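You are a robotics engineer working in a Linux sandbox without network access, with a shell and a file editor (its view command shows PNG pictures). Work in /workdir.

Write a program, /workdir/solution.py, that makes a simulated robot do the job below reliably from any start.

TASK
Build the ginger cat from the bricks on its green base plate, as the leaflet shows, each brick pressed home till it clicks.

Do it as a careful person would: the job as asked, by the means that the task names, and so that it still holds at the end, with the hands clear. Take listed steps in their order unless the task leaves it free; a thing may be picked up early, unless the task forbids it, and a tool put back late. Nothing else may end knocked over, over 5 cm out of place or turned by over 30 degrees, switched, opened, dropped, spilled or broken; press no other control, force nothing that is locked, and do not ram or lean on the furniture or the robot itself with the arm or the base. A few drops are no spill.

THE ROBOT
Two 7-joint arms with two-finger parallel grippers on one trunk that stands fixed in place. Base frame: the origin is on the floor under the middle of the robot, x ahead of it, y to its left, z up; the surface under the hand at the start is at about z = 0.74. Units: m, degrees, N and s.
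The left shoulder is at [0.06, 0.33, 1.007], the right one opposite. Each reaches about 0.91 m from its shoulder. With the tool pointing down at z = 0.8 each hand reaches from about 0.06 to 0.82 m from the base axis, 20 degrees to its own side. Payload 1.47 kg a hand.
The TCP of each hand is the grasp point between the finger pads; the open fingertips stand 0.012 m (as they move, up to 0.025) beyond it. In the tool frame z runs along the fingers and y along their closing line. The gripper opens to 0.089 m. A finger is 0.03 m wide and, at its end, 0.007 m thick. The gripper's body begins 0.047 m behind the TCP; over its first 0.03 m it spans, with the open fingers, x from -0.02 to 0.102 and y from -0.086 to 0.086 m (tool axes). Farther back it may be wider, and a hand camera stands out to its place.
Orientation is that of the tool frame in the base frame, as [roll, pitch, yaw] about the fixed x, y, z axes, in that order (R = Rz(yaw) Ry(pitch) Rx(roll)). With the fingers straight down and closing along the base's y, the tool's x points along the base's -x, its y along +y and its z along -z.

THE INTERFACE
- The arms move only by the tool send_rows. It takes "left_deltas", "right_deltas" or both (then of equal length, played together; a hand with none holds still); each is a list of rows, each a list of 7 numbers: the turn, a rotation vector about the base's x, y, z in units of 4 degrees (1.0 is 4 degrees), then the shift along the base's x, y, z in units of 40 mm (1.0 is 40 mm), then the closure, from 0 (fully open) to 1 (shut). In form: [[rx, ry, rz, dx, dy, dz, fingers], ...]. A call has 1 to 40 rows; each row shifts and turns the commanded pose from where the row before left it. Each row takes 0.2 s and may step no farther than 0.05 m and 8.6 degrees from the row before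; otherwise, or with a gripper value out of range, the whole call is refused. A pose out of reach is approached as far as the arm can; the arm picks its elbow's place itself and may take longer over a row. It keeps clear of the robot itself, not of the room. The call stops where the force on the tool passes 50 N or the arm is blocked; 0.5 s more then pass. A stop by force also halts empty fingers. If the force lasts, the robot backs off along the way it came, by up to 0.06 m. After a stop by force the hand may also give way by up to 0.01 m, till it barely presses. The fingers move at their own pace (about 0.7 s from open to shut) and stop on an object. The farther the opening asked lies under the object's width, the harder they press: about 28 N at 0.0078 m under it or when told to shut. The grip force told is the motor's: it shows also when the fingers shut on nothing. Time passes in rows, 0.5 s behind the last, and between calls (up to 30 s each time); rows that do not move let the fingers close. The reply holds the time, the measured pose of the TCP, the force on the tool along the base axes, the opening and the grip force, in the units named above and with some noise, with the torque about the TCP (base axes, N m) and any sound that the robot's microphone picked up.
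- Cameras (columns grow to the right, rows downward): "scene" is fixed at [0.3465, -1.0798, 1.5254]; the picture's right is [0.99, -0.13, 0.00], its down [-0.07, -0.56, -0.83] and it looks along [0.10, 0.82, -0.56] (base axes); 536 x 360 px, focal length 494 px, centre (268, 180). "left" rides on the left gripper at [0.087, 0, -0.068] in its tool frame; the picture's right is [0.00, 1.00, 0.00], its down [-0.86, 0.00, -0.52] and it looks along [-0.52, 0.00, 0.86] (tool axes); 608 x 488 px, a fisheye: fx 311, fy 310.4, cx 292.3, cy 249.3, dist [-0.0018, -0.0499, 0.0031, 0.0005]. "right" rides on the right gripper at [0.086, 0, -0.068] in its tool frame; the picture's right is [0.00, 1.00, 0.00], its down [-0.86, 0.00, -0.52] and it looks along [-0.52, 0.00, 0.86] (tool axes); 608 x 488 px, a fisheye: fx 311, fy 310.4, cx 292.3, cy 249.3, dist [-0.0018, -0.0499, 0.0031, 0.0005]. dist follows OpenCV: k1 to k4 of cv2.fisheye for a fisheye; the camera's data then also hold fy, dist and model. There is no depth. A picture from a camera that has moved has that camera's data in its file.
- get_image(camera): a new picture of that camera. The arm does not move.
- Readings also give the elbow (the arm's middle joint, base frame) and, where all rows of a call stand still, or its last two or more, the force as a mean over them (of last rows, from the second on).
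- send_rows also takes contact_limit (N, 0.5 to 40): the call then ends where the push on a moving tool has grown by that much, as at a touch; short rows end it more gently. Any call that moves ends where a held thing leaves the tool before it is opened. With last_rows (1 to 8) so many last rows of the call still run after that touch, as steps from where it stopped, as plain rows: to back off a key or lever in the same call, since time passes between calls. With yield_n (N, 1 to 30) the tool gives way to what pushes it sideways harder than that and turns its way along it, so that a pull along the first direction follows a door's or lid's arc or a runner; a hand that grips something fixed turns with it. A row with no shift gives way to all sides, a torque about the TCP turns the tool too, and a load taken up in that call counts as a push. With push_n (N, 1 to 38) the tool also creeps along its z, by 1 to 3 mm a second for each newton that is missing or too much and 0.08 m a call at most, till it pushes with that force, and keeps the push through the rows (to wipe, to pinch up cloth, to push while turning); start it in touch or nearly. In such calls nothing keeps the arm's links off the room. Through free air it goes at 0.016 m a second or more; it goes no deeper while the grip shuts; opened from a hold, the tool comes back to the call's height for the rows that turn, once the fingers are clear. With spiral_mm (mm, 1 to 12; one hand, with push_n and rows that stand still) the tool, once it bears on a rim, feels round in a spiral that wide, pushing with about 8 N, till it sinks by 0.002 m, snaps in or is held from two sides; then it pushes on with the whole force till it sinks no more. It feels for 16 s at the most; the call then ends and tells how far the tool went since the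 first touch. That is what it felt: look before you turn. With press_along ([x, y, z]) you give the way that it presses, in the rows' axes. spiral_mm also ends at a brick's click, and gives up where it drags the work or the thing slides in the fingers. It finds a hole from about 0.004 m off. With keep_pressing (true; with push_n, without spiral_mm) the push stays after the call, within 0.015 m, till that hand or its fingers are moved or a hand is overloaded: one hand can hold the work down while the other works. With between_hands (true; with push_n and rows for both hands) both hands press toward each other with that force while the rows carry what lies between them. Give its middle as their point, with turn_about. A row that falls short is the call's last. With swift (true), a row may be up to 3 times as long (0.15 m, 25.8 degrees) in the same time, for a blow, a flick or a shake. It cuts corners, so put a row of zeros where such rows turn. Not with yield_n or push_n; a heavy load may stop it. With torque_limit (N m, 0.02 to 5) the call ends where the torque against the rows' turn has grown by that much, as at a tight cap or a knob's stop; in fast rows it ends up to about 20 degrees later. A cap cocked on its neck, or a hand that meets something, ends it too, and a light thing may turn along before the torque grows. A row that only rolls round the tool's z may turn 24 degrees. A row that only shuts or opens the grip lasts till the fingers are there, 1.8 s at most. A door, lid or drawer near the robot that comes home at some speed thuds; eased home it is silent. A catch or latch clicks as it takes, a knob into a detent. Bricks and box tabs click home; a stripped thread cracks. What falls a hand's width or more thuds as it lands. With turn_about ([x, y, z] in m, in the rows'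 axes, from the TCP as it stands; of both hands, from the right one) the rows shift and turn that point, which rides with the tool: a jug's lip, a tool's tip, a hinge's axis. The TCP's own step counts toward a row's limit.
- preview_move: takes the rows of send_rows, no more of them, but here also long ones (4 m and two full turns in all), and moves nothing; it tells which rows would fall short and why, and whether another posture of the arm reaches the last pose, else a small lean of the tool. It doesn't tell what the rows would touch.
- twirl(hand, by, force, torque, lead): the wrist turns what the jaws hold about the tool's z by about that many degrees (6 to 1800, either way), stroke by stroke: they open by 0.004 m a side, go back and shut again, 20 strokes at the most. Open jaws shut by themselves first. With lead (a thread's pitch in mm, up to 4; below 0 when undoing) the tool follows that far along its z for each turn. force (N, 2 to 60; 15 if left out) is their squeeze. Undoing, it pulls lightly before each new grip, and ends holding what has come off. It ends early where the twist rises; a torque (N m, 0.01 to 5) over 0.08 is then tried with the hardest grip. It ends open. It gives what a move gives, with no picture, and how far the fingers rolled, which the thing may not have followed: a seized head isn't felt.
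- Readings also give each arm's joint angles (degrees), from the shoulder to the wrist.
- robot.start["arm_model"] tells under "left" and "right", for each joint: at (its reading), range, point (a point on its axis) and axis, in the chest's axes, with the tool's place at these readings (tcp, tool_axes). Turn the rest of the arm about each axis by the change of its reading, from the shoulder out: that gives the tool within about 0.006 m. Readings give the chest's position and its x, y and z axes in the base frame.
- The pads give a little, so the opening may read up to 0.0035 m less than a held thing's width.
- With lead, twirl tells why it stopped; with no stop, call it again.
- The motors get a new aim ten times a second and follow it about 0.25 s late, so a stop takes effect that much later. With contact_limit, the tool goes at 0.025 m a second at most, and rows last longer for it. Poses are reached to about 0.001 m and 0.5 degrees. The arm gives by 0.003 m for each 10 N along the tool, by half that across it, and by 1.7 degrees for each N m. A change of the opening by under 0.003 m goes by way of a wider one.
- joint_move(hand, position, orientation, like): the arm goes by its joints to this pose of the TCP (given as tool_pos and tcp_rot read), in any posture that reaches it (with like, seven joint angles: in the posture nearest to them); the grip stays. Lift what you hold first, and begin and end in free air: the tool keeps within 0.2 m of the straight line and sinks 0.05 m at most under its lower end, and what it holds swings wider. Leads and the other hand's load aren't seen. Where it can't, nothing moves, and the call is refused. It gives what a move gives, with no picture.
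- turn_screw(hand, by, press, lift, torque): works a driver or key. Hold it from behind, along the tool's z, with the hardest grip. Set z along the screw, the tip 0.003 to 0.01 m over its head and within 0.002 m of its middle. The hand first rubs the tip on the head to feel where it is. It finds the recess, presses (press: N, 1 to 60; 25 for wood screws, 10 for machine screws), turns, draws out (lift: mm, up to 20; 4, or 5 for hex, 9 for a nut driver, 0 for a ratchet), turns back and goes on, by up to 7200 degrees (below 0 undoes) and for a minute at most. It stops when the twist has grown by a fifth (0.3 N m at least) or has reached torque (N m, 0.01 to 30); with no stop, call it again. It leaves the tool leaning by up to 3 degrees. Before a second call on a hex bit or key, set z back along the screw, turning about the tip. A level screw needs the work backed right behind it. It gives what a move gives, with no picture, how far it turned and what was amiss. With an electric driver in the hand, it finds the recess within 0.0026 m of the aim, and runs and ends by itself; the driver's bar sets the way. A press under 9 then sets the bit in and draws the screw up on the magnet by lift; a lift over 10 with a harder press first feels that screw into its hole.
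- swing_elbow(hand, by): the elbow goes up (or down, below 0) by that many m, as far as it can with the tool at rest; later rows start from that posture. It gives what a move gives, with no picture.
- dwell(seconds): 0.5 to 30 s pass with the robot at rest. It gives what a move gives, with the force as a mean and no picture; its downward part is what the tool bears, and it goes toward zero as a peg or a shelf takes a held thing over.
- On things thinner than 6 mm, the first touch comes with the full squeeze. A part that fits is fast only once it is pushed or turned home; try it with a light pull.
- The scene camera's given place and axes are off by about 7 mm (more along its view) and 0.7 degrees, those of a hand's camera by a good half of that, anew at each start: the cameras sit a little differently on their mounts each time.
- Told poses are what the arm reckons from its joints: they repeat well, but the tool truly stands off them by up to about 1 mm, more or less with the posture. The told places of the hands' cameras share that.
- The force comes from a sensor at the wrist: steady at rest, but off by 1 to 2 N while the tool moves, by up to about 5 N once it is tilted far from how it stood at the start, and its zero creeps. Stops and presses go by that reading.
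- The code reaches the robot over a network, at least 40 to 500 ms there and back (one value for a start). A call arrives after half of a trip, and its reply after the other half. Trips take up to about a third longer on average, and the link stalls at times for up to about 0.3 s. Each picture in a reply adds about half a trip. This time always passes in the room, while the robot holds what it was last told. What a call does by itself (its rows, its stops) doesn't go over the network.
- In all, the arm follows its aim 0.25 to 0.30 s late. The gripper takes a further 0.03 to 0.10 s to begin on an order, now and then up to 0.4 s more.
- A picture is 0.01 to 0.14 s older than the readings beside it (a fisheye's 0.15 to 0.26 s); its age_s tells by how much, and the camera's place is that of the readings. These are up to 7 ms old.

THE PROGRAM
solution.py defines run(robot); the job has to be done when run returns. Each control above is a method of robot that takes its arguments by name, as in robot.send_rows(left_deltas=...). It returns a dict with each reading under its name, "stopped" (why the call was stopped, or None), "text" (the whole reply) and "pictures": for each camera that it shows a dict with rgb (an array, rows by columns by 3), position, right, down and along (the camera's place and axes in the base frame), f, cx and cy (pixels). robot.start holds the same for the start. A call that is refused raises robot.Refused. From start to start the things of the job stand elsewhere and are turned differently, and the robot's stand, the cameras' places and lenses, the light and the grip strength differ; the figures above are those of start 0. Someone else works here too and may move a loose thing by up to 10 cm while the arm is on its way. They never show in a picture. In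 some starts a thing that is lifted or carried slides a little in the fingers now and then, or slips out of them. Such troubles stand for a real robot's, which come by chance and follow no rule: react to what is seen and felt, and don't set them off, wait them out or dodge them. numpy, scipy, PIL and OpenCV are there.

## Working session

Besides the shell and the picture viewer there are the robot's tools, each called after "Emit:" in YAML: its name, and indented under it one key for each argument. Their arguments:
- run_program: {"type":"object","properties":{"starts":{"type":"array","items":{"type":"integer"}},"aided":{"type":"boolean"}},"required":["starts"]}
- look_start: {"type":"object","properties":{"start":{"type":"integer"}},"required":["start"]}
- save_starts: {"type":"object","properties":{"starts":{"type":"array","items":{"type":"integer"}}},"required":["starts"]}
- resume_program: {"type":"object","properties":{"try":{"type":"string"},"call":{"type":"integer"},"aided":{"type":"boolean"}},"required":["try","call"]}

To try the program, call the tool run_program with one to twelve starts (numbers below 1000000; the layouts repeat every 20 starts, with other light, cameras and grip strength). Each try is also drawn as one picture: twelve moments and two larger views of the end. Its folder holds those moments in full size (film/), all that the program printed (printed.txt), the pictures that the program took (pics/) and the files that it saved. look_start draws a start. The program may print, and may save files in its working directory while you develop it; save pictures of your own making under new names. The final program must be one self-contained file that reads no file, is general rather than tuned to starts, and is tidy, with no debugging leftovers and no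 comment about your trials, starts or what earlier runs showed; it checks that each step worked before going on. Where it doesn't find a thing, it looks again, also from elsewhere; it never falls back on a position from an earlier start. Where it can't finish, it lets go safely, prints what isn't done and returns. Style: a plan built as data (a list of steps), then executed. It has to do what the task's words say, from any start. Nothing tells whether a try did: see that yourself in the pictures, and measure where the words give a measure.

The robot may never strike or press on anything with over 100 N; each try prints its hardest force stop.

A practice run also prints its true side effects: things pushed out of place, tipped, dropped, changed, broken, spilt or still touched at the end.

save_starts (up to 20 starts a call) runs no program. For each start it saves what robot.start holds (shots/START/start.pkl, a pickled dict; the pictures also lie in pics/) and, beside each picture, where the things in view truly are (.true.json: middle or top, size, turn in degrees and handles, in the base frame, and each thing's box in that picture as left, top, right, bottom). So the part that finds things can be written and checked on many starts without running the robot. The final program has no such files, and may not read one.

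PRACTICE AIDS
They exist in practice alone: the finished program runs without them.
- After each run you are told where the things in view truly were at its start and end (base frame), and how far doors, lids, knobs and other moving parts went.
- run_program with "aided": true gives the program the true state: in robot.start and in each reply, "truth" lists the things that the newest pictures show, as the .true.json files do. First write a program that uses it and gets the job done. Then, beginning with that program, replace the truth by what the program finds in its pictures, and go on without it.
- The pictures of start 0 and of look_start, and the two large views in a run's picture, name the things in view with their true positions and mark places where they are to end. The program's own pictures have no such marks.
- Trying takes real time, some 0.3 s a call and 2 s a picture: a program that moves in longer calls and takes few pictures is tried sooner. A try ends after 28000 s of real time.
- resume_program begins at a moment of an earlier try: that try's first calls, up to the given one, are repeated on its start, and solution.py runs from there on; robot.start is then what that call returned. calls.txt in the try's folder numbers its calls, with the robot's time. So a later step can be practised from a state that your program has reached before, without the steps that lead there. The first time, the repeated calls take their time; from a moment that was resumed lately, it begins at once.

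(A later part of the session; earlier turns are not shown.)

Emit:
run_program:
  starts: [2,6,9,10,12,14,17,19]
  aided: true

```text
start 2: the program ran to its end; ended at 1499 s after 572 calls; force stops 0; side effects: none; picture: runs/026_start2/film.png
truly, at the start (base frame, m): green base plate middle [0.439, -0.045, 0.745], turned -99.0 degrees; white two-by-two brick middle [0.4, -0.425, 0.752], turned 180.0 degrees; white two-by-two brick middle [0.242, 0.029, 0.752], turned -50.0 degrees; orange two-by-two brick middle [0.279, 0.232, 0.752], turned 11.0 degrees; orange two-by-two brick middle [0.306, -0.024, 0.752], turned -165.0 degrees; orange two-by-six brick middle [0.388, 0.315, 0.752], turned -104.0 degrees; orange two-by-two brick middle [0.233, -0.142, 0.752], turned -46.0 degrees; brown two-by-two brick middle [0.456, -0.205, 0.752], turned -178.0 degrees; white two-by-two brick middle [0.251, 0.144, 0.752], turned -45.0 degrees; orange two-by-two brick middle [0.373, -0.29, 0.752], turned 63.0 degrees; red two-by-two building plate middle [0.618, 0.158, 0.745], turned -102.0 degrees; brown two-by-two brick middle [0.617, 0.02, 0.752], turned -18.0 degrees; white two-by-four brick middle [0.508, 0.068, 0.752], turned 25.0 degrees; light green one-by-two brick middle [0.431, 0.142, 0.752], turned 16.0 degrees; orange two-by-two brick middle [0.287, 0.086, 0.752], turned -175.0 degrees; light green one-by-two brick middle [0.513, 0.361, 0.752], turned 85.0 degrees
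truly, at the end (base frame, m): green base plate middle [0.431, -0.046, 0.745], turned -100.0 degrees; white two-by-two brick middle [0.425, -0.078, 0.758], turned -10.0 degrees; white two-by-two brick middle [0.425, -0.078, 0.816], turned 80.0 degrees; orange two-by-two brick middle [0.436, -0.015, 0.777], turned 170.0 degrees; orange two-by-two brick middle [0.33, -0.205, 0.752], turned 0.0 degrees; orange two-by-six brick middle [0.431, -0.046, 0.796], turned 80.0 degrees; orange two-by-two brick middle [0.425, -0.078, 0.777], turned 80.0 degrees; brown two-by-two brick middle [0.431, -0.046, 0.816], turned -10.0 degrees; white two-by-two brick middle [0.436, -0.015, 0.758], turned 80.0 degrees; orange two-by-two brick middle [0.436, -0.015, 0.816], turned -100.0 degrees; red two-by-two building plate middle [0.426, -0.078, 0.828], turned 80.0 degrees; brown two-by-two brick middle [0.617, 0.02, 0.752], turned -18.0 degrees; white two-by-four brick middle [0.508, 0.068, 0.752], turned 25.0 degrees; light green one-by-two brick middle [0.31, -0.081, 0.752], turned -90.0 degrees; orange two-by-two brick middle [0.439, 0.001, 0.835], turned 80.0 degrees; light green one-by-two brick middle [0.508, -0.012, 0.752], turned 44.0 degrees
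332 ('orange', '2x2') [-0.049  0.002] ok 34 10
377 ('lime', '1x2') [-0.038  0.026] ok 63 10
455 ('orange', '2x2') [-0.064 -0.044] ok 31 10
the brick slipped out of the fingers
497 ('lime', '1x2') [9 9] ok 9 10
519 ('lime', '1x2') [-0.049  0.061] ok 9 10
541 ('orange', 'slope') [-0.049 -0.005] ok 29 10
built 10 calls 572 pics 120 real 2546 cpu 514

start 6: the program ran to its end; ended at 1557 s after 544 calls; force stops 0; side effects: none; picture: runs/026_start6/film.png
truly, at the start (base frame, m): green base plate middle [0.587, 0.013, 0.745], turned 18.0 degrees; white two-by-two brick middle [0.351, -0.237, 0.752], turned -159.0 degrees; white two-by-two brick middle [0.616, -0.226, 0.752], turned -97.0 degrees; orange two-by-two brick middle [0.517, 0.403, 0.752], turned 136.0 degrees; orange two-by-two brick middle [0.52, -0.137, 0.752], turned -99.0 degrees; orange two-by-six brick middle [0.675, 0.316, 0.752], turned 143.0 degrees; orange two-by-two brick middle [0.396, 0.013, 0.752], turned 146.0 degrees; brown two-by-two brick middle [0.431, -0.06, 0.752], turned -33.0 degrees; white two-by-two brick middle [0.372, 0.295, 0.752], turned -89.0 degrees; orange two-by-two brick middle [0.339, 0.077, 0.752], turned 43.0 degrees; red two-by-two building plate middle [0.562, 0.224, 0.745], turned 0.0 degrees; brown two-by-two brick middle [0.43, 0.342, 0.752], turned 106.0 degrees; white two-by-four brick middle [0.546, -0.322, 0.752], turned -83.0 degrees; light green one-by-two brick middle [0.642, 0.173, 0.752], turned -158.0 degrees; orange two-by-two brick middle [0.403, 0.09, 0.752], turned 73.0 degrees; light green one-by-two brick middle [0.478, -0.188, 0.752], turned 2.0 degrees
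truly, at the end (base frame, m): green base plate middle [0.583, 0.016, 0.745], turned 18.0 degrees; white two-by-two brick middle [0.553, 0.006, 0.758], turned -72.0 degrees; white two-by-two brick middle [0.553, 0.006, 0.816], turned 18.0 degrees; orange two-by-two brick middle [0.629, 0.03, 0.835], turned -162.0 degrees; orange two-by-two brick middle [0.52, -0.137, 0.752], turned -99.0 degrees; orange two-by-six brick middle [0.583, 0.016, 0.796], turned -162.0 degrees; orange two-by-two brick middle [0.614, 0.025, 0.816], turned 18.0 degrees; brown two-by-two brick middle [0.629, 0.03, 0.854], turned 108.0 degrees; white two-by-two brick middle [0.614, 0.025, 0.758], turned 108.0 degrees; orange two-by-two brick middle [0.553, 0.006, 0.777], turned -162.0 degrees; red two-by-two building plate middle [0.553, 0.006, 0.829], turned 108.0 degrees; brown two-by-two brick middle [0.583, 0.015, 0.816], turned -72.0 degrees; white two-by-four brick middle [0.553, 0.006, 0.841], turned 18.0 degrees; light green one-by-two brick middle [0.642, 0.173, 0.752], turned -158.0 degrees; orange two-by-two brick middle [0.614, 0.025, 0.777], turned -162.0 degrees; light green one-by-two brick middle [0.478, -0.188, 0.752], turned 2.0 degrees
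   the fingers did not close on the fallen brick
   the fingers did not close on the fallen brick
   the fingers did not close on the fallen brick
LATE 543
built 12 calls 544 pics 106 real 2377 cpu 446

start 9: the program ran to its end; ended at 1118 s after 481 calls; force stops 0; side effects: none; picture: runs/026_start9/film.png
truly, at the start (base frame, m): green base plate middle [0.454, -0.011, 0.745], turned -88.0 degrees; white two-by-two brick middle [0.284, -0.222, 0.752], turned 97.0 degrees; white two-by-two brick middle [0.597, -0.169, 0.752], turned 49.0 degrees; orange two-by-two brick middle [0.305, -0.025, 0.752], turned 94.0 degrees; orange two-by-two brick middle [0.479, -0.192, 0.752], turned -63.0 degrees; orange two-by-six brick middle [0.474, 0.318, 0.752], turned 157.0 degrees; orange two-by-two brick middle [0.472, -0.11, 0.752], turned 70.0 degrees; brown two-by-two brick middle [0.407, -0.241, 0.752], turned 16.0 degrees; white two-by-two brick middle [0.617, 0.142, 0.752], turned 160.0 degrees; orange two-by-two brick middle [0.589, -0.355, 0.752], turned -56.0 degrees; red two-by-two building plate middle [0.572, -0.047, 0.745], turned -16.0 degrees; brown two-by-two brick middle [0.593, 0.239, 0.752], turned -112.0 degrees; white two-by-four brick middle [0.459, 0.164, 0.752], turned -41.0 degrees; light green one-by-two brick middle [0.538, 0.032, 0.752], turned -17.0 degrees; orange two-by-two brick middle [0.637, 0.056, 0.752], turned -39.0 degrees; light green one-by-two brick middle [0.315, 0.249, 0.752], turned 58.0 degrees
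truly, at the end (base frame, m): green base plate middle [0.45, -0.014, 0.745], turned -89.0 degrees; white two-by-two brick middle [0.451, -0.046, 0.758], turned -89.0 degrees; white two-by-two brick middle [0.449, 0.018, 0.758], turned -178.0 degrees; orange two-by-two brick middle [0.451, -0.046, 0.777], turned -179.0 degrees; orange two-by-two brick middle [0.449, 0.018, 0.777], turned 92.0 degrees; orange two-by-six brick middle [0.45, -0.014, 0.796], turned 92.0 degrees; orange two-by-two brick middle [0.45, 0.018, 0.816], turned 2.0 degrees; brown two-by-two brick middle [0.45, -0.014, 0.816], turned 2.0 degrees; white two-by-two brick middle [0.451, -0.046, 0.816], turned 1.0 degrees; orange two-by-two brick middle [0.449, 0.034, 0.835], turned 92.0 degrees; red two-by-two building plate middle [0.451, -0.046, 0.829], turned 92.0 degrees; brown two-by-two brick middle [0.593, 0.239, 0.752], turned -112.0 degrees; white two-by-four brick middle [0.31, -0.195, 0.752], turned -90.0 degrees; light green one-by-two brick middle [0.545, 0.044, 0.752], turned -22.0 degrees; orange two-by-two brick middle [0.637, 0.056, 0.752], turned -39.0 degrees; light green one-by-two brick middle [0.315, 0.249, 0.752], turned 58.0 degrees
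LATE 480
built 10 calls 481 pics 94 real 2204 cpu 457

start 10: the program ran to its end; ended at 925 s after 279 calls; force stops 0; side effects: none; picture: runs/026_start10/film.png
truly, at the start (base frame, m): green base plate middle [0.421, 0.058, 0.745], turned -99.0 degrees; white two-by-two brick middle [0.528, 0.068, 0.752], turned -61.0 degrees; white two-by-two brick middle [0.469, -0.395, 0.752], turned 44.0 degrees; orange two-by-two brick middle [0.464, -0.108, 0.752], turned -160.0 degrees; orange two-by-two brick middle [0.576, -0.194, 0.752], turned 149.0 degrees; orange two-by-six brick middle [0.746, 0.176, 0.752], turned 20.0 degrees; orange two-by-two brick middle [0.7, -0.075, 0.752], turned -37.0 degrees; brown two-by-two brick middle [0.669, -0.298, 0.752], turned -130.0 degrees; white two-by-two brick middle [0.517, 0.374, 0.752], turned 162.0 degrees; orange two-by-two brick middle [0.52, -0.036, 0.752], turned 130.0 degrees; red two-by-two building plate middle [0.587, 0.258, 0.745], turned 72.0 degrees; brown two-by-two brick middle [0.427, 0.282, 0.752], turned -55.0 degrees; white two-by-four brick middle [0.59, -0.092, 0.752], turned -65.0 degrees; light green one-by-two brick middle [0.705, 0.252, 0.752], turned -71.0 degrees; orange two-by-two brick middle [0.615, 0.138, 0.752], turned -176.0 degrees; light green one-by-two brick middle [0.651, 0.008, 0.752], turned 45.0 degrees
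truly, at the end (base frame, m): green base plate middle [0.419, 0.057, 0.745], turned -101.0 degrees; white two-by-two brick middle [0.425, 0.088, 0.816], turned -101.0 degrees; white two-by-two brick middle [0.412, 0.026, 0.758], turned 79.0 degrees; orange two-by-two brick middle [0.425, 0.088, 0.777], turned -101.0 degrees; orange two-by-two brick middle [0.413, 0.026, 0.777], turned 169.0 degrees; orange two-by-six brick middle [0.419, 0.057, 0.797], turned -101.0 degrees; orange two-by-two brick middle [0.7, -0.075, 0.752], turned -37.0 degrees; brown two-by-two brick middle [0.669, -0.298, 0.752], turned -130.0 degrees; white two-by-two brick middle [0.425, 0.088, 0.758], turned 169.0 degrees; orange two-by-two brick middle [0.52, -0.036, 0.752], turned 130.0 degrees; red two-by-two building plate middle [0.587, 0.258, 0.745], turned 72.0 degrees; brown two-by-two brick middle [0.427, 0.282, 0.752], turned -55.0 degrees; white two-by-four brick middle [0.59, -0.092, 0.752], turned -65.0 degrees; light green one-by-two brick middle [0.705, 0.252, 0.752], turned -71.0 degrees; orange two-by-two brick middle [0.615, 0.138, 0.752], turned -176.0 degrees; light green one-by-two brick middle [0.651, 0.008, 0.752], turned 45.0 degrees
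LATE 277
built 6 calls 279 pics 69 real 1773 cpu 428

start 12: the program ran to its end; ended at 1708 s after 639 calls; force stops 0; side effects: none; picture: runs/026_start12/film.png
truly, at the start (base frame, m): green base plate middle [0.512, -0.235, 0.745], turned 99.0 degrees; white two-by-two brick middle [0.565, -0.398, 0.752], turned -110.0 degrees; white two-by-two brick middle [0.507, -0.397, 0.752], turned 95.0 degrees; orange two-by-two brick middle [0.472, 0.127, 0.752], turned -33.0 degrees; orange two-by-two brick middle [0.321, -0.221, 0.752], turned -146.0 degrees; orange two-by-six brick middle [0.446, 0.207, 0.752], turned -142.0 degrees; orange two-by-two brick middle [0.413, -0.117, 0.752], turned 177.0 degrees; brown two-by-two brick middle [0.379, -0.347, 0.752], turned 4.0 degrees; white two-by-two brick middle [0.331, 0.053, 0.752], turned 17.0 degrees; orange two-by-two brick middle [0.238, -0.207, 0.752], turned -41.0 degrees; red two-by-two building plate middle [0.307, 0.198, 0.745], turned -37.0 degrees; brown two-by-two brick middle [0.397, 0.052, 0.752], turned -172.0 degrees; white two-by-four brick middle [0.403, -0.252, 0.752], turned -10.0 degrees; light green one-by-two brick middle [0.547, 0.018, 0.752], turned -116.0 degrees; orange two-by-two brick middle [0.455, 0.034, 0.752], turned 169.0 degrees; light green one-by-two brick middle [0.465, -0.105, 0.752], turned 76.0 degrees
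truly, at the end (base frame, m): green base plate middle [0.508, -0.237, 0.745], turned 96.0 degrees; white two-by-two brick middle [0.511, -0.269, 0.816], turned 96.0 degrees; white two-by-two brick middle [0.511, -0.269, 0.758], turned -174.0 degrees; orange two-by-two brick middle [0.331, -0.2, 0.752], turned 90.0 degrees; orange two-by-two brick middle [0.505, -0.206, 0.777], turned 6.0 degrees; orange two-by-six brick middle [0.508, -0.237, 0.797], turned -84.0 degrees; orange two-by-two brick middle [0.504, -0.206, 0.816], turned 96.0 degrees; brown two-by-two brick middle [0.508, -0.237, 0.816], turned -84.0 degrees; white two-by-two brick middle [0.505, -0.206, 0.758], turned 96.0 degrees; orange two-by-two brick middle [0.511, -0.269, 0.777], turned 96.0 degrees; red two-by-two building plate middle [0.511, -0.269, 0.829], turned 96.0 degrees; brown two-by-two brick middle [0.397, 0.052, 0.752], turned -172.0 degrees; white two-by-four brick middle [0.511, -0.269, 0.841], turned -84.0 degrees; light green one-by-two brick middle [0.55, 0.002, 0.752], turned 46.0 degrees; orange two-by-two brick middle [0.503, -0.19, 0.835], turned -84.0 degrees; light green one-by-two brick middle [0.465, -0.105, 0.752], turned 76.0 degrees
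393 ('orange', '2x2') [-0.082 -0.04 ] ok 66 11
470 ('lime', '1x2') [0.041 0.038] ok 30 11
   the right arm fell short
LATE 637
built 11 calls 639 pics 152 real 2749 cpu 608

start 14: the program ran to its end; ended at 983 s after 301 calls; force stops 0; side effects: none; picture: runs/026_start14/film.png
truly, at the start (base frame, m): green base plate middle [0.575, 0.111, 0.745], turned 56.0 degrees; white two-by-two brick middle [0.459, -0.02, 0.752], turned -68.0 degrees; white two-by-two brick middle [0.514, -0.088, 0.752], turned -58.0 degrees; orange two-by-two brick middle [0.637, 0.355, 0.752], turned -113.0 degrees; orange two-by-two brick middle [0.352, -0.277, 0.752], turned -170.0 degrees; orange two-by-six brick middle [0.732, 0.274, 0.752], turned -41.0 degrees; orange two-by-two brick middle [0.628, -0.157, 0.752], turned -73.0 degrees; brown two-by-two brick middle [0.567, -0.07, 0.752], turned -177.0 degrees; white two-by-two brick middle [0.443, 0.205, 0.752], turned 11.0 degrees; orange two-by-two brick middle [0.704, 0.126, 0.752], turned 141.0 degrees; red two-by-two building plate middle [0.334, 0.044, 0.745], turned 106.0 degrees; brown two-by-two brick middle [0.582, 0.256, 0.752], turned -21.0 degrees; white two-by-four brick middle [0.384, -0.156, 0.752], turned -8.0 degrees; light green one-by-two brick middle [0.645, 0.235, 0.752], turned -31.0 degrees; orange two-by-two brick middle [0.43, 0.048, 0.752], turned -130.0 degrees; light green one-by-two brick middle [0.51, 0.334, 0.752], turned -86.0 degrees
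truly, at the end (base frame, m): green base plate middle [0.55, 0.104, 0.745], turned 60.0 degrees; white two-by-two brick middle [0.566, 0.132, 0.758], turned 150.0 degrees; white two-by-two brick middle [0.514, -0.088, 0.752], turned -58.0 degrees; orange two-by-two brick middle [0.637, 0.355, 0.752], turned -113.0 degrees; orange two-by-two brick middle [0.534, 0.076, 0.777], turned -29.0 degrees; orange two-by-six brick middle [0.427, 0.121, 0.752], turned 90.0 degrees; orange two-by-two brick middle [0.628, -0.157, 0.752], turned -73.0 degrees; brown two-by-two brick middle [0.567, -0.07, 0.752], turned -177.0 degrees; white two-by-two brick middle [0.534, 0.076, 0.758], turned 60.0 degrees; orange two-by-two brick middle [0.704, 0.126, 0.752], turned 141.0 degrees; red two-by-two building plate middle [0.334, 0.044, 0.745], turned 106.0 degrees; brown two-by-two brick middle [0.582, 0.256, 0.752], turned -21.0 degrees; white two-by-four brick middle [0.384, -0.156, 0.752], turned -8.0 degrees; light green one-by-two brick middle [0.645, 0.235, 0.752], turned -31.0 degrees; orange two-by-two brick middle [0.566, 0.132, 0.777], turned 60.0 degrees; light green one-by-two brick middle [0.581, 0.092, 0.762], turned -160.0 degrees
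169 ('orange', '2x6') [-0.049  0.054] ok 36 4
218 ('orange', 'slope') [0.004 0.052] ok 32 4
   no hand can get at the brick
   no hand can get at the brick
   no hand can get at the brick
   no hand can get at the brick
265 ('lime', '1x2') [-0.004  0.034] LOST 34 4
built 4 calls 301 pics 72 real 2206 cpu 701

start 17: the program ran to its end; ended at 1850 s after 558 calls; force stops 0; side effects: none; picture: runs/026_start17/film.png
truly, at the start (base frame, m): green base plate middle [0.401, -0.043, 0.745], turned -92.0 degrees; white two-by-two brick middle [0.47, -0.144, 0.752], turned 71.0 degrees; white two-by-two brick middle [0.559, -0.2, 0.752], turned -47.0 degrees; orange two-by-two brick middle [0.344, 0.249, 0.752], turned 79.0 degrees; orange two-by-two brick middle [0.483, -0.391, 0.752], turned -108.0 degrees; orange two-by-six brick middle [0.624, 0.185, 0.752], turned -99.0 degrees; orange two-by-two brick middle [0.266, -0.213, 0.752], turned -138.0 degrees; brown two-by-two brick middle [0.385, -0.353, 0.752], turned -101.0 degrees; white two-by-two brick middle [0.253, -0.021, 0.752], turned -107.0 degrees; orange two-by-two brick middle [0.342, 0.087, 0.752], turned 136.0 degrees; red two-by-two building plate middle [0.402, 0.108, 0.745], turned -28.0 degrees; brown two-by-two brick middle [0.425, 0.227, 0.752], turned 151.0 degrees; white two-by-four brick middle [0.46, -0.245, 0.752], turned -175.0 degrees; light green one-by-two brick middle [0.247, 0.305, 0.752], turned 89.0 degrees; orange two-by-two brick middle [0.597, 0.051, 0.752], turned 142.0 degrees; light green one-by-two brick middle [0.356, -0.208, 0.752], turned -178.0 degrees
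truly, at the end (base frame, m): green base plate middle [0.399, -0.044, 0.745], turned -92.0 degrees; white two-by-two brick middle [0.4, -0.012, 0.758], turned -2.0 degrees; white two-by-two brick middle [0.398, -0.076, 0.816], turned 88.0 degrees; orange two-by-two brick middle [0.4, -0.012, 0.777], turned -92.0 degrees; orange two-by-two brick middle [0.29, 0.086, 0.752], turned 90.0 degrees; orange two-by-six brick middle [0.399, -0.044, 0.797], turned 88.0 degrees; brown two-by-two brick middle [0.385, -0.353, 0.752], turned -101.0 degrees; orange two-by-two brick middle [0.48, 0.075, 0.752], turned -104.0 degrees; red two-by-two building plate middle [0.402, 0.108, 0.745], turned -28.0 degrees; brown two-by-two brick middle [0.308, 0.244, 0.752], turned 45.0 degrees; white two-by-four brick middle [0.43, 0.181, 0.752], turned 90.0 degrees; light green one-by-two brick middle [0.247, 0.305, 0.752], turned 89.0 degrees; orange two-by-two brick middle [0.406, 0.04, 0.752], turned -155.0 degrees; light green one-by-two brick middle [0.356, -0.208, 0.752], turned -178.0 degrees; orange two-by-two sloped brick middle [0.562, -0.145, 0.752], turned 114.0 degrees; orange two-by-two sloped brick middle [0.541, -0.019, 0.752], turned 86.0 degrees
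250 ('orange', '2x2') [-0.046  0.014] ok 9 6
272 ('orange', '2x2') [0.004 0.014] ok 69 6
354 ('white', '2x4') [0.041 0.039] ok 8 6
375 ('orange', '2x2') [-0.037  0.01 ] ok 10 6
396 ('orange', '2x2') [-0.041  0.026] ok 39 6
446 ('brown', '2x2') [0.053 0.024] ok 36 6
495 ('white', '2x4') [-0.057 -0.01 ] ok 62 6
built 6 calls 558 pics 122 real 2692 cpu 624

start 19: the program ran to its end; ended at 1521 s after 497 calls; force stops 0; side effects: none; picture: runs/026_start19/film.png
truly, at the start (base frame, m): green base plate middle [0.512, 0.009, 0.745], turned 177.0 degrees; white two-by-two brick middle [0.615, -0.106, 0.752], turned -93.0 degrees; white two-by-two brick middle [0.351, -0.158, 0.752], turned 129.0 degrees; orange two-by-two brick middle [0.531, 0.302, 0.752], turned -91.0 degrees; orange two-by-two brick middle [0.526, -0.243, 0.752], turned 106.0 degrees; orange two-by-six brick middle [0.661, -0.039, 0.752], turned -20.0 degrees; orange two-by-two brick middle [0.608, -0.217, 0.752], turned -38.0 degrees; brown two-by-two brick middle [0.478, -0.314, 0.752], turned -164.0 degrees; white two-by-two brick middle [0.699, 0.121, 0.752], turned 129.0 degrees; orange two-by-two brick middle [0.419, -0.166, 0.752], turned -176.0 degrees; red two-by-two building plate middle [0.477, -0.143, 0.745], turned -10.0 degrees; brown two-by-two brick middle [0.585, 0.112, 0.752], turned 41.0 degrees; white two-by-four brick middle [0.404, -0.253, 0.752], turned -9.0 degrees; light green one-by-two brick middle [0.446, 0.148, 0.752], turned -71.0 degrees; orange two-by-two brick middle [0.357, 0.05, 0.752], turned -117.0 degrees; light green one-by-two brick middle [0.423, 0.443, 0.752], turned -126.0 degrees
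truly, at the end (base frame, m): green base plate middle [0.511, 0.007, 0.745], turned 175.0 degrees; white two-by-two brick middle [0.543, 0.004, 0.758], turned -4.0 degrees; white two-by-two brick middle [0.479, 0.009, 0.758], turned 175.0 degrees; orange two-by-two brick middle [0.531, 0.302, 0.752], turned -91.0 degrees; orange two-by-two brick middle [0.41, -0.101, 0.752], turned -1.0 degrees; orange two-by-six brick middle [0.511, 0.007, 0.797], turned -4.0 degrees; orange two-by-two brick middle [0.608, -0.217, 0.752], turned -38.0 degrees; brown two-by-two brick middle [0.478, -0.314, 0.752], turned -164.0 degrees; white two-by-two brick middle [0.479, 0.009, 0.816], turned -94.0 degrees; orange two-by-two brick middle [0.479, 0.009, 0.777], turned 175.0 degrees; red two-by-two building plate middle [0.477, -0.143, 0.745], turned -10.0 degrees; brown two-by-two brick middle [0.549, -0.093, 0.752], turned 90.0 degrees; white two-by-four brick middle [0.404, -0.258, 0.752], turned -5.0 degrees; light green one-by-two brick middle [0.44, 0.156, 0.752], turned -70.0 degrees; orange two-by-two brick middle [0.543, 0.004, 0.777], turned -4.0 degrees; light green one-by-two brick middle [0.423, 0.443, 0.752], turned -126.0 degrees
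244 ('orange', '2x2') [-0.01   0.008] ok 67 6
324 ('brown', '2x2') [-0.015  0.057] ok 31 6
368 ('white', 'round') [0.077 0.068] ok 10 6
391 ('orange', 'slope') [0.075 0.046] ok 60 6
462 ('orange', 'slope') [ 0.024 -0.04 ] ok 33 6
built 6 calls 497 pics 103 real 2523 cpu 603
```

```bash
cd /workdir; for s in 6 9 10 12 14; do echo "--- $s"; n=$(grep "== drop" runs/026_start$s/trace.txt | tail -1 | cut -d/ -f1); awk -F/ -v n=$n '$1>=n' runs/026_start$s/trace.txt | grep "== drop\|stray\|put down\|MISHAP" | grep -v "strays 1 () " | cut -c1-150 | head -11; done
```

```text
--- 6
423/83 == drop slope x
440/86 strays 1 (([0.528 0.126 0.748] 140 0.593 61) ([0.281 0.180 0.751] 138 0.391 24)) of 13
446/89 strays 3 ([0.528 0.126 0.748] 141 0.65 199)
452/89 gripped stray 0 0.0316 tool z [0.22 -0.68 -0.70] landing 16.1
454/89 MISHAP the fingers did not close on the fallen brick
458/90 strays 1 (([0.536 0.118 0.747] 137 0.661 70) ([0.298 0.301 0.757] 108 0.388 24)) of 13
464/93 strays 3 ([0.535 0.118 0.748] 142 0.643 195)
470/93 gripped stray 0.0032 0.0316 tool z [0.34 -0.55 -0.77] landing 17.6
472/93 MISHAP the fingers did not close on the fallen brick
476/94 strays 1 (([0.538 0.118 0.748] 141 0.679 73)) of 13
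482/97 strays 3 ([0.538 0.118 0.749] 139 0.649 191)
--- 9
393/75 == drop 2x4 x
410/78 strays 1 (([0.553 -0.066 0.754] 178 0.705 127)) of 14
416/81 strays 3 ([0.553 -0.065 0.753] 180 0.786 406)
422/81 gripped stray 0.0316 0.0316 tool z [-0.39 -0.17 -0.91] landing 16.2
427/81 put down left (white 2x4) [0.43 0.19]  tilt 90 tool z [-0.00 -0.90 -0.43] [-13.00 17.00 4.00 140.00 70.00 70.00 -156.00]
434/82 strays 1 (([0.410 0.181 0.772] 91 0.369 30)) of 14
442/85 strays 3 None
444/86 strays 1 (([0.426 0.175 0.774] 92 0.542 26) ([0.508 0.020 0.762] 93 0.387 20)) of 15
450/89 strays 3 None
452/90 strays 1 (([0.431 0.181 0.772] 90 0.404 38)) of 13
458/93 strays 3 ([0.431 0.181 0.771] 90 0.48 142)
--- 10
200/43 == drop slope x
216/47 strays 1 (([0.310 -0.067 0.749] 132 0.361 20)) of 13
225/50 strays 3 None
227/51 strays 1 (([0.224 -0.061 0.748] 125 0.476 19) ([0.334 -0.058 0.755] 85 0.453 17) ([0.329 -0.242 0.755] 87 0.365 17) ([0.333 -0.182 0.758] 92 0.
237/54 strays 3 None
245/57 strays 3 None
251/60 strays 3 None
262/63 strays 3 None
264/64 strays 1 (([0.285 0.143 0.749] 137 0.387 22)) of 13
274/67 strays 3 None
276/68 strays 1 (([0.346 0.198 0.759] 91 0.382 26) ([0.346 0.114 0.762] 88 0.353 20)) of 13
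--- 12
500/102 strays 3 ([0.549 0.002 0.750] 1 0.555 94)
500/102 == drop round x
529/111 strays 1 (([0.663 0.037 0.758] 105 0.463 30)) of 6
536/114 strays 3 None
560/124 strays 1 (([0.133 -0.483 0.759] 107 0.427 25) ([0.185 -0.503 0.756] 83 0.389 20)) of 13
570/127 strays 3 None
580/130 strays 3 None
584/131 strays 1 (([0.520 -0.347 0.756] 88 0.405 19)) of 6
590/134 strays 3 None
592/135 strays 1 (([0.171 -0.396 0.756] 90 0.581 13)) of 7
598/136 MISHAP the right arm fell short
--- 14
250/53 strays 3 ([0.409 -0.000 0.750] 2 0.591 133)
250/53 == drop 1x2 x
267/56 strays 1 (([0.581 0.092 0.760] 0 0.67 59)) of 15
275/59 strays 3 ([0.581 0.092 0.760] 1 0.656 149)
275/59 MISHAP no hand can get at the brick
277/60 strays 1 (([0.581 0.092 0.760] 0 0.674 59)) of 15
283/63 strays 3 ([0.581 0.092 0.760] 0 0.663 150)
283/63 MISHAP no hand can get at the brick
285/64 strays 1 (([0.581 0.092 0.760] 0 0.678 61)) of 15
291/67 strays 3 ([0.581 0.092 0.760] 1 0.66 145)
291/67 MISHAP no hand can get at the brick
```

```bash
cd /workdir; ls; ls dev; wc -l dev/p*.py
```

```text
dev
dev_013_backup
keep
m.png
m2.png
m_scene.png
pics
runs
shots
solution.py
start0
M9.pkl
after_slip.py
build.py
col1.py
col_0.pkl
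col_008_start0.pkl
col_008_start1.pkl
col_008_start10.pkl
col_008_start11.pkl
col_008_start14.pkl
col_008_start15.pkl
col_008_start2.pkl
col_008_start3.pkl
col_008_start5.pkl
col_008_start6.pkl
col_013_start100.pkl
col_013_start101.pkl
col_013_start102.pkl
col_013_start103.pkl
col_013_start105.pkl
col_013_start108.pkl
col_013_start109.pkl
col_013_start111.pkl
col_1.pkl
col_10.pkl
col_11.pkl
col_12.pkl
col_13.pkl
col_14.pkl
col_15.pkl
col_16.pkl
col_17.pkl
col_18.pkl
col_19.pkl
col_2.pkl
col_200.pkl
col_201.pkl
col_202.pkl
col_203.pkl
col_204.pkl
col_205.pkl
col_206.pkl
col_207.pkl
col_208.pkl
col_209.pkl
col_210.pkl
col_211.pkl
col_212.pkl
col_213.pkl
col_214.pkl
col_215.pkl
col_216.pkl
col_217.pkl
col_218.pkl
col_219.pkl
col_3.pkl
col_4.pkl
col_5.pkl
col_6.pkl
col_7.pkl
col_8.pkl
col_9.pkl
colutil.py
devtail.py
drop.py
drop2.py
ed.py
ends.py
exphead.py
geo.py
leaf.py
leaf0.png
leaf1.png
leaf2.png
mkcol.py
mounts.pkl
p1_vision.py
p2_find.py
p3_arm.py
p4_job.py
presses.py
stiff.py
sumr.py
t1.py
t10.py
t11.py
t12.py
t13.py
t14.py
t15.py
t16.py
t17.py
t18.py
t19.py
t2.py
t20.py
t21.py
t22.py
t23.py
t24.py
t25.py
t26.py
t27.py
t28.py
t3.py
t4.py
t5.py
t6.py
t7.py
t8.py
t9.py
util.py
  392 dev/p1_vision.py
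  406 dev/p2_find.py
  230 dev/p3_arm.py
  837 dev/p4_job.py
   25 dev/presses.py
 1890 total
resume 024 (322 from 279): the slip did NOT repeat (last call is replayed live); a lime slip (upright) recovered. Retest from call 283 with dev/after_slip.py
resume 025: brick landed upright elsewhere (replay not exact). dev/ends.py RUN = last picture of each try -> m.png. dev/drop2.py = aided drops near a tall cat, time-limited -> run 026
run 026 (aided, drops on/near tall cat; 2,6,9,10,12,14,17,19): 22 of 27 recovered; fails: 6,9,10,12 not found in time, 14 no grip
```

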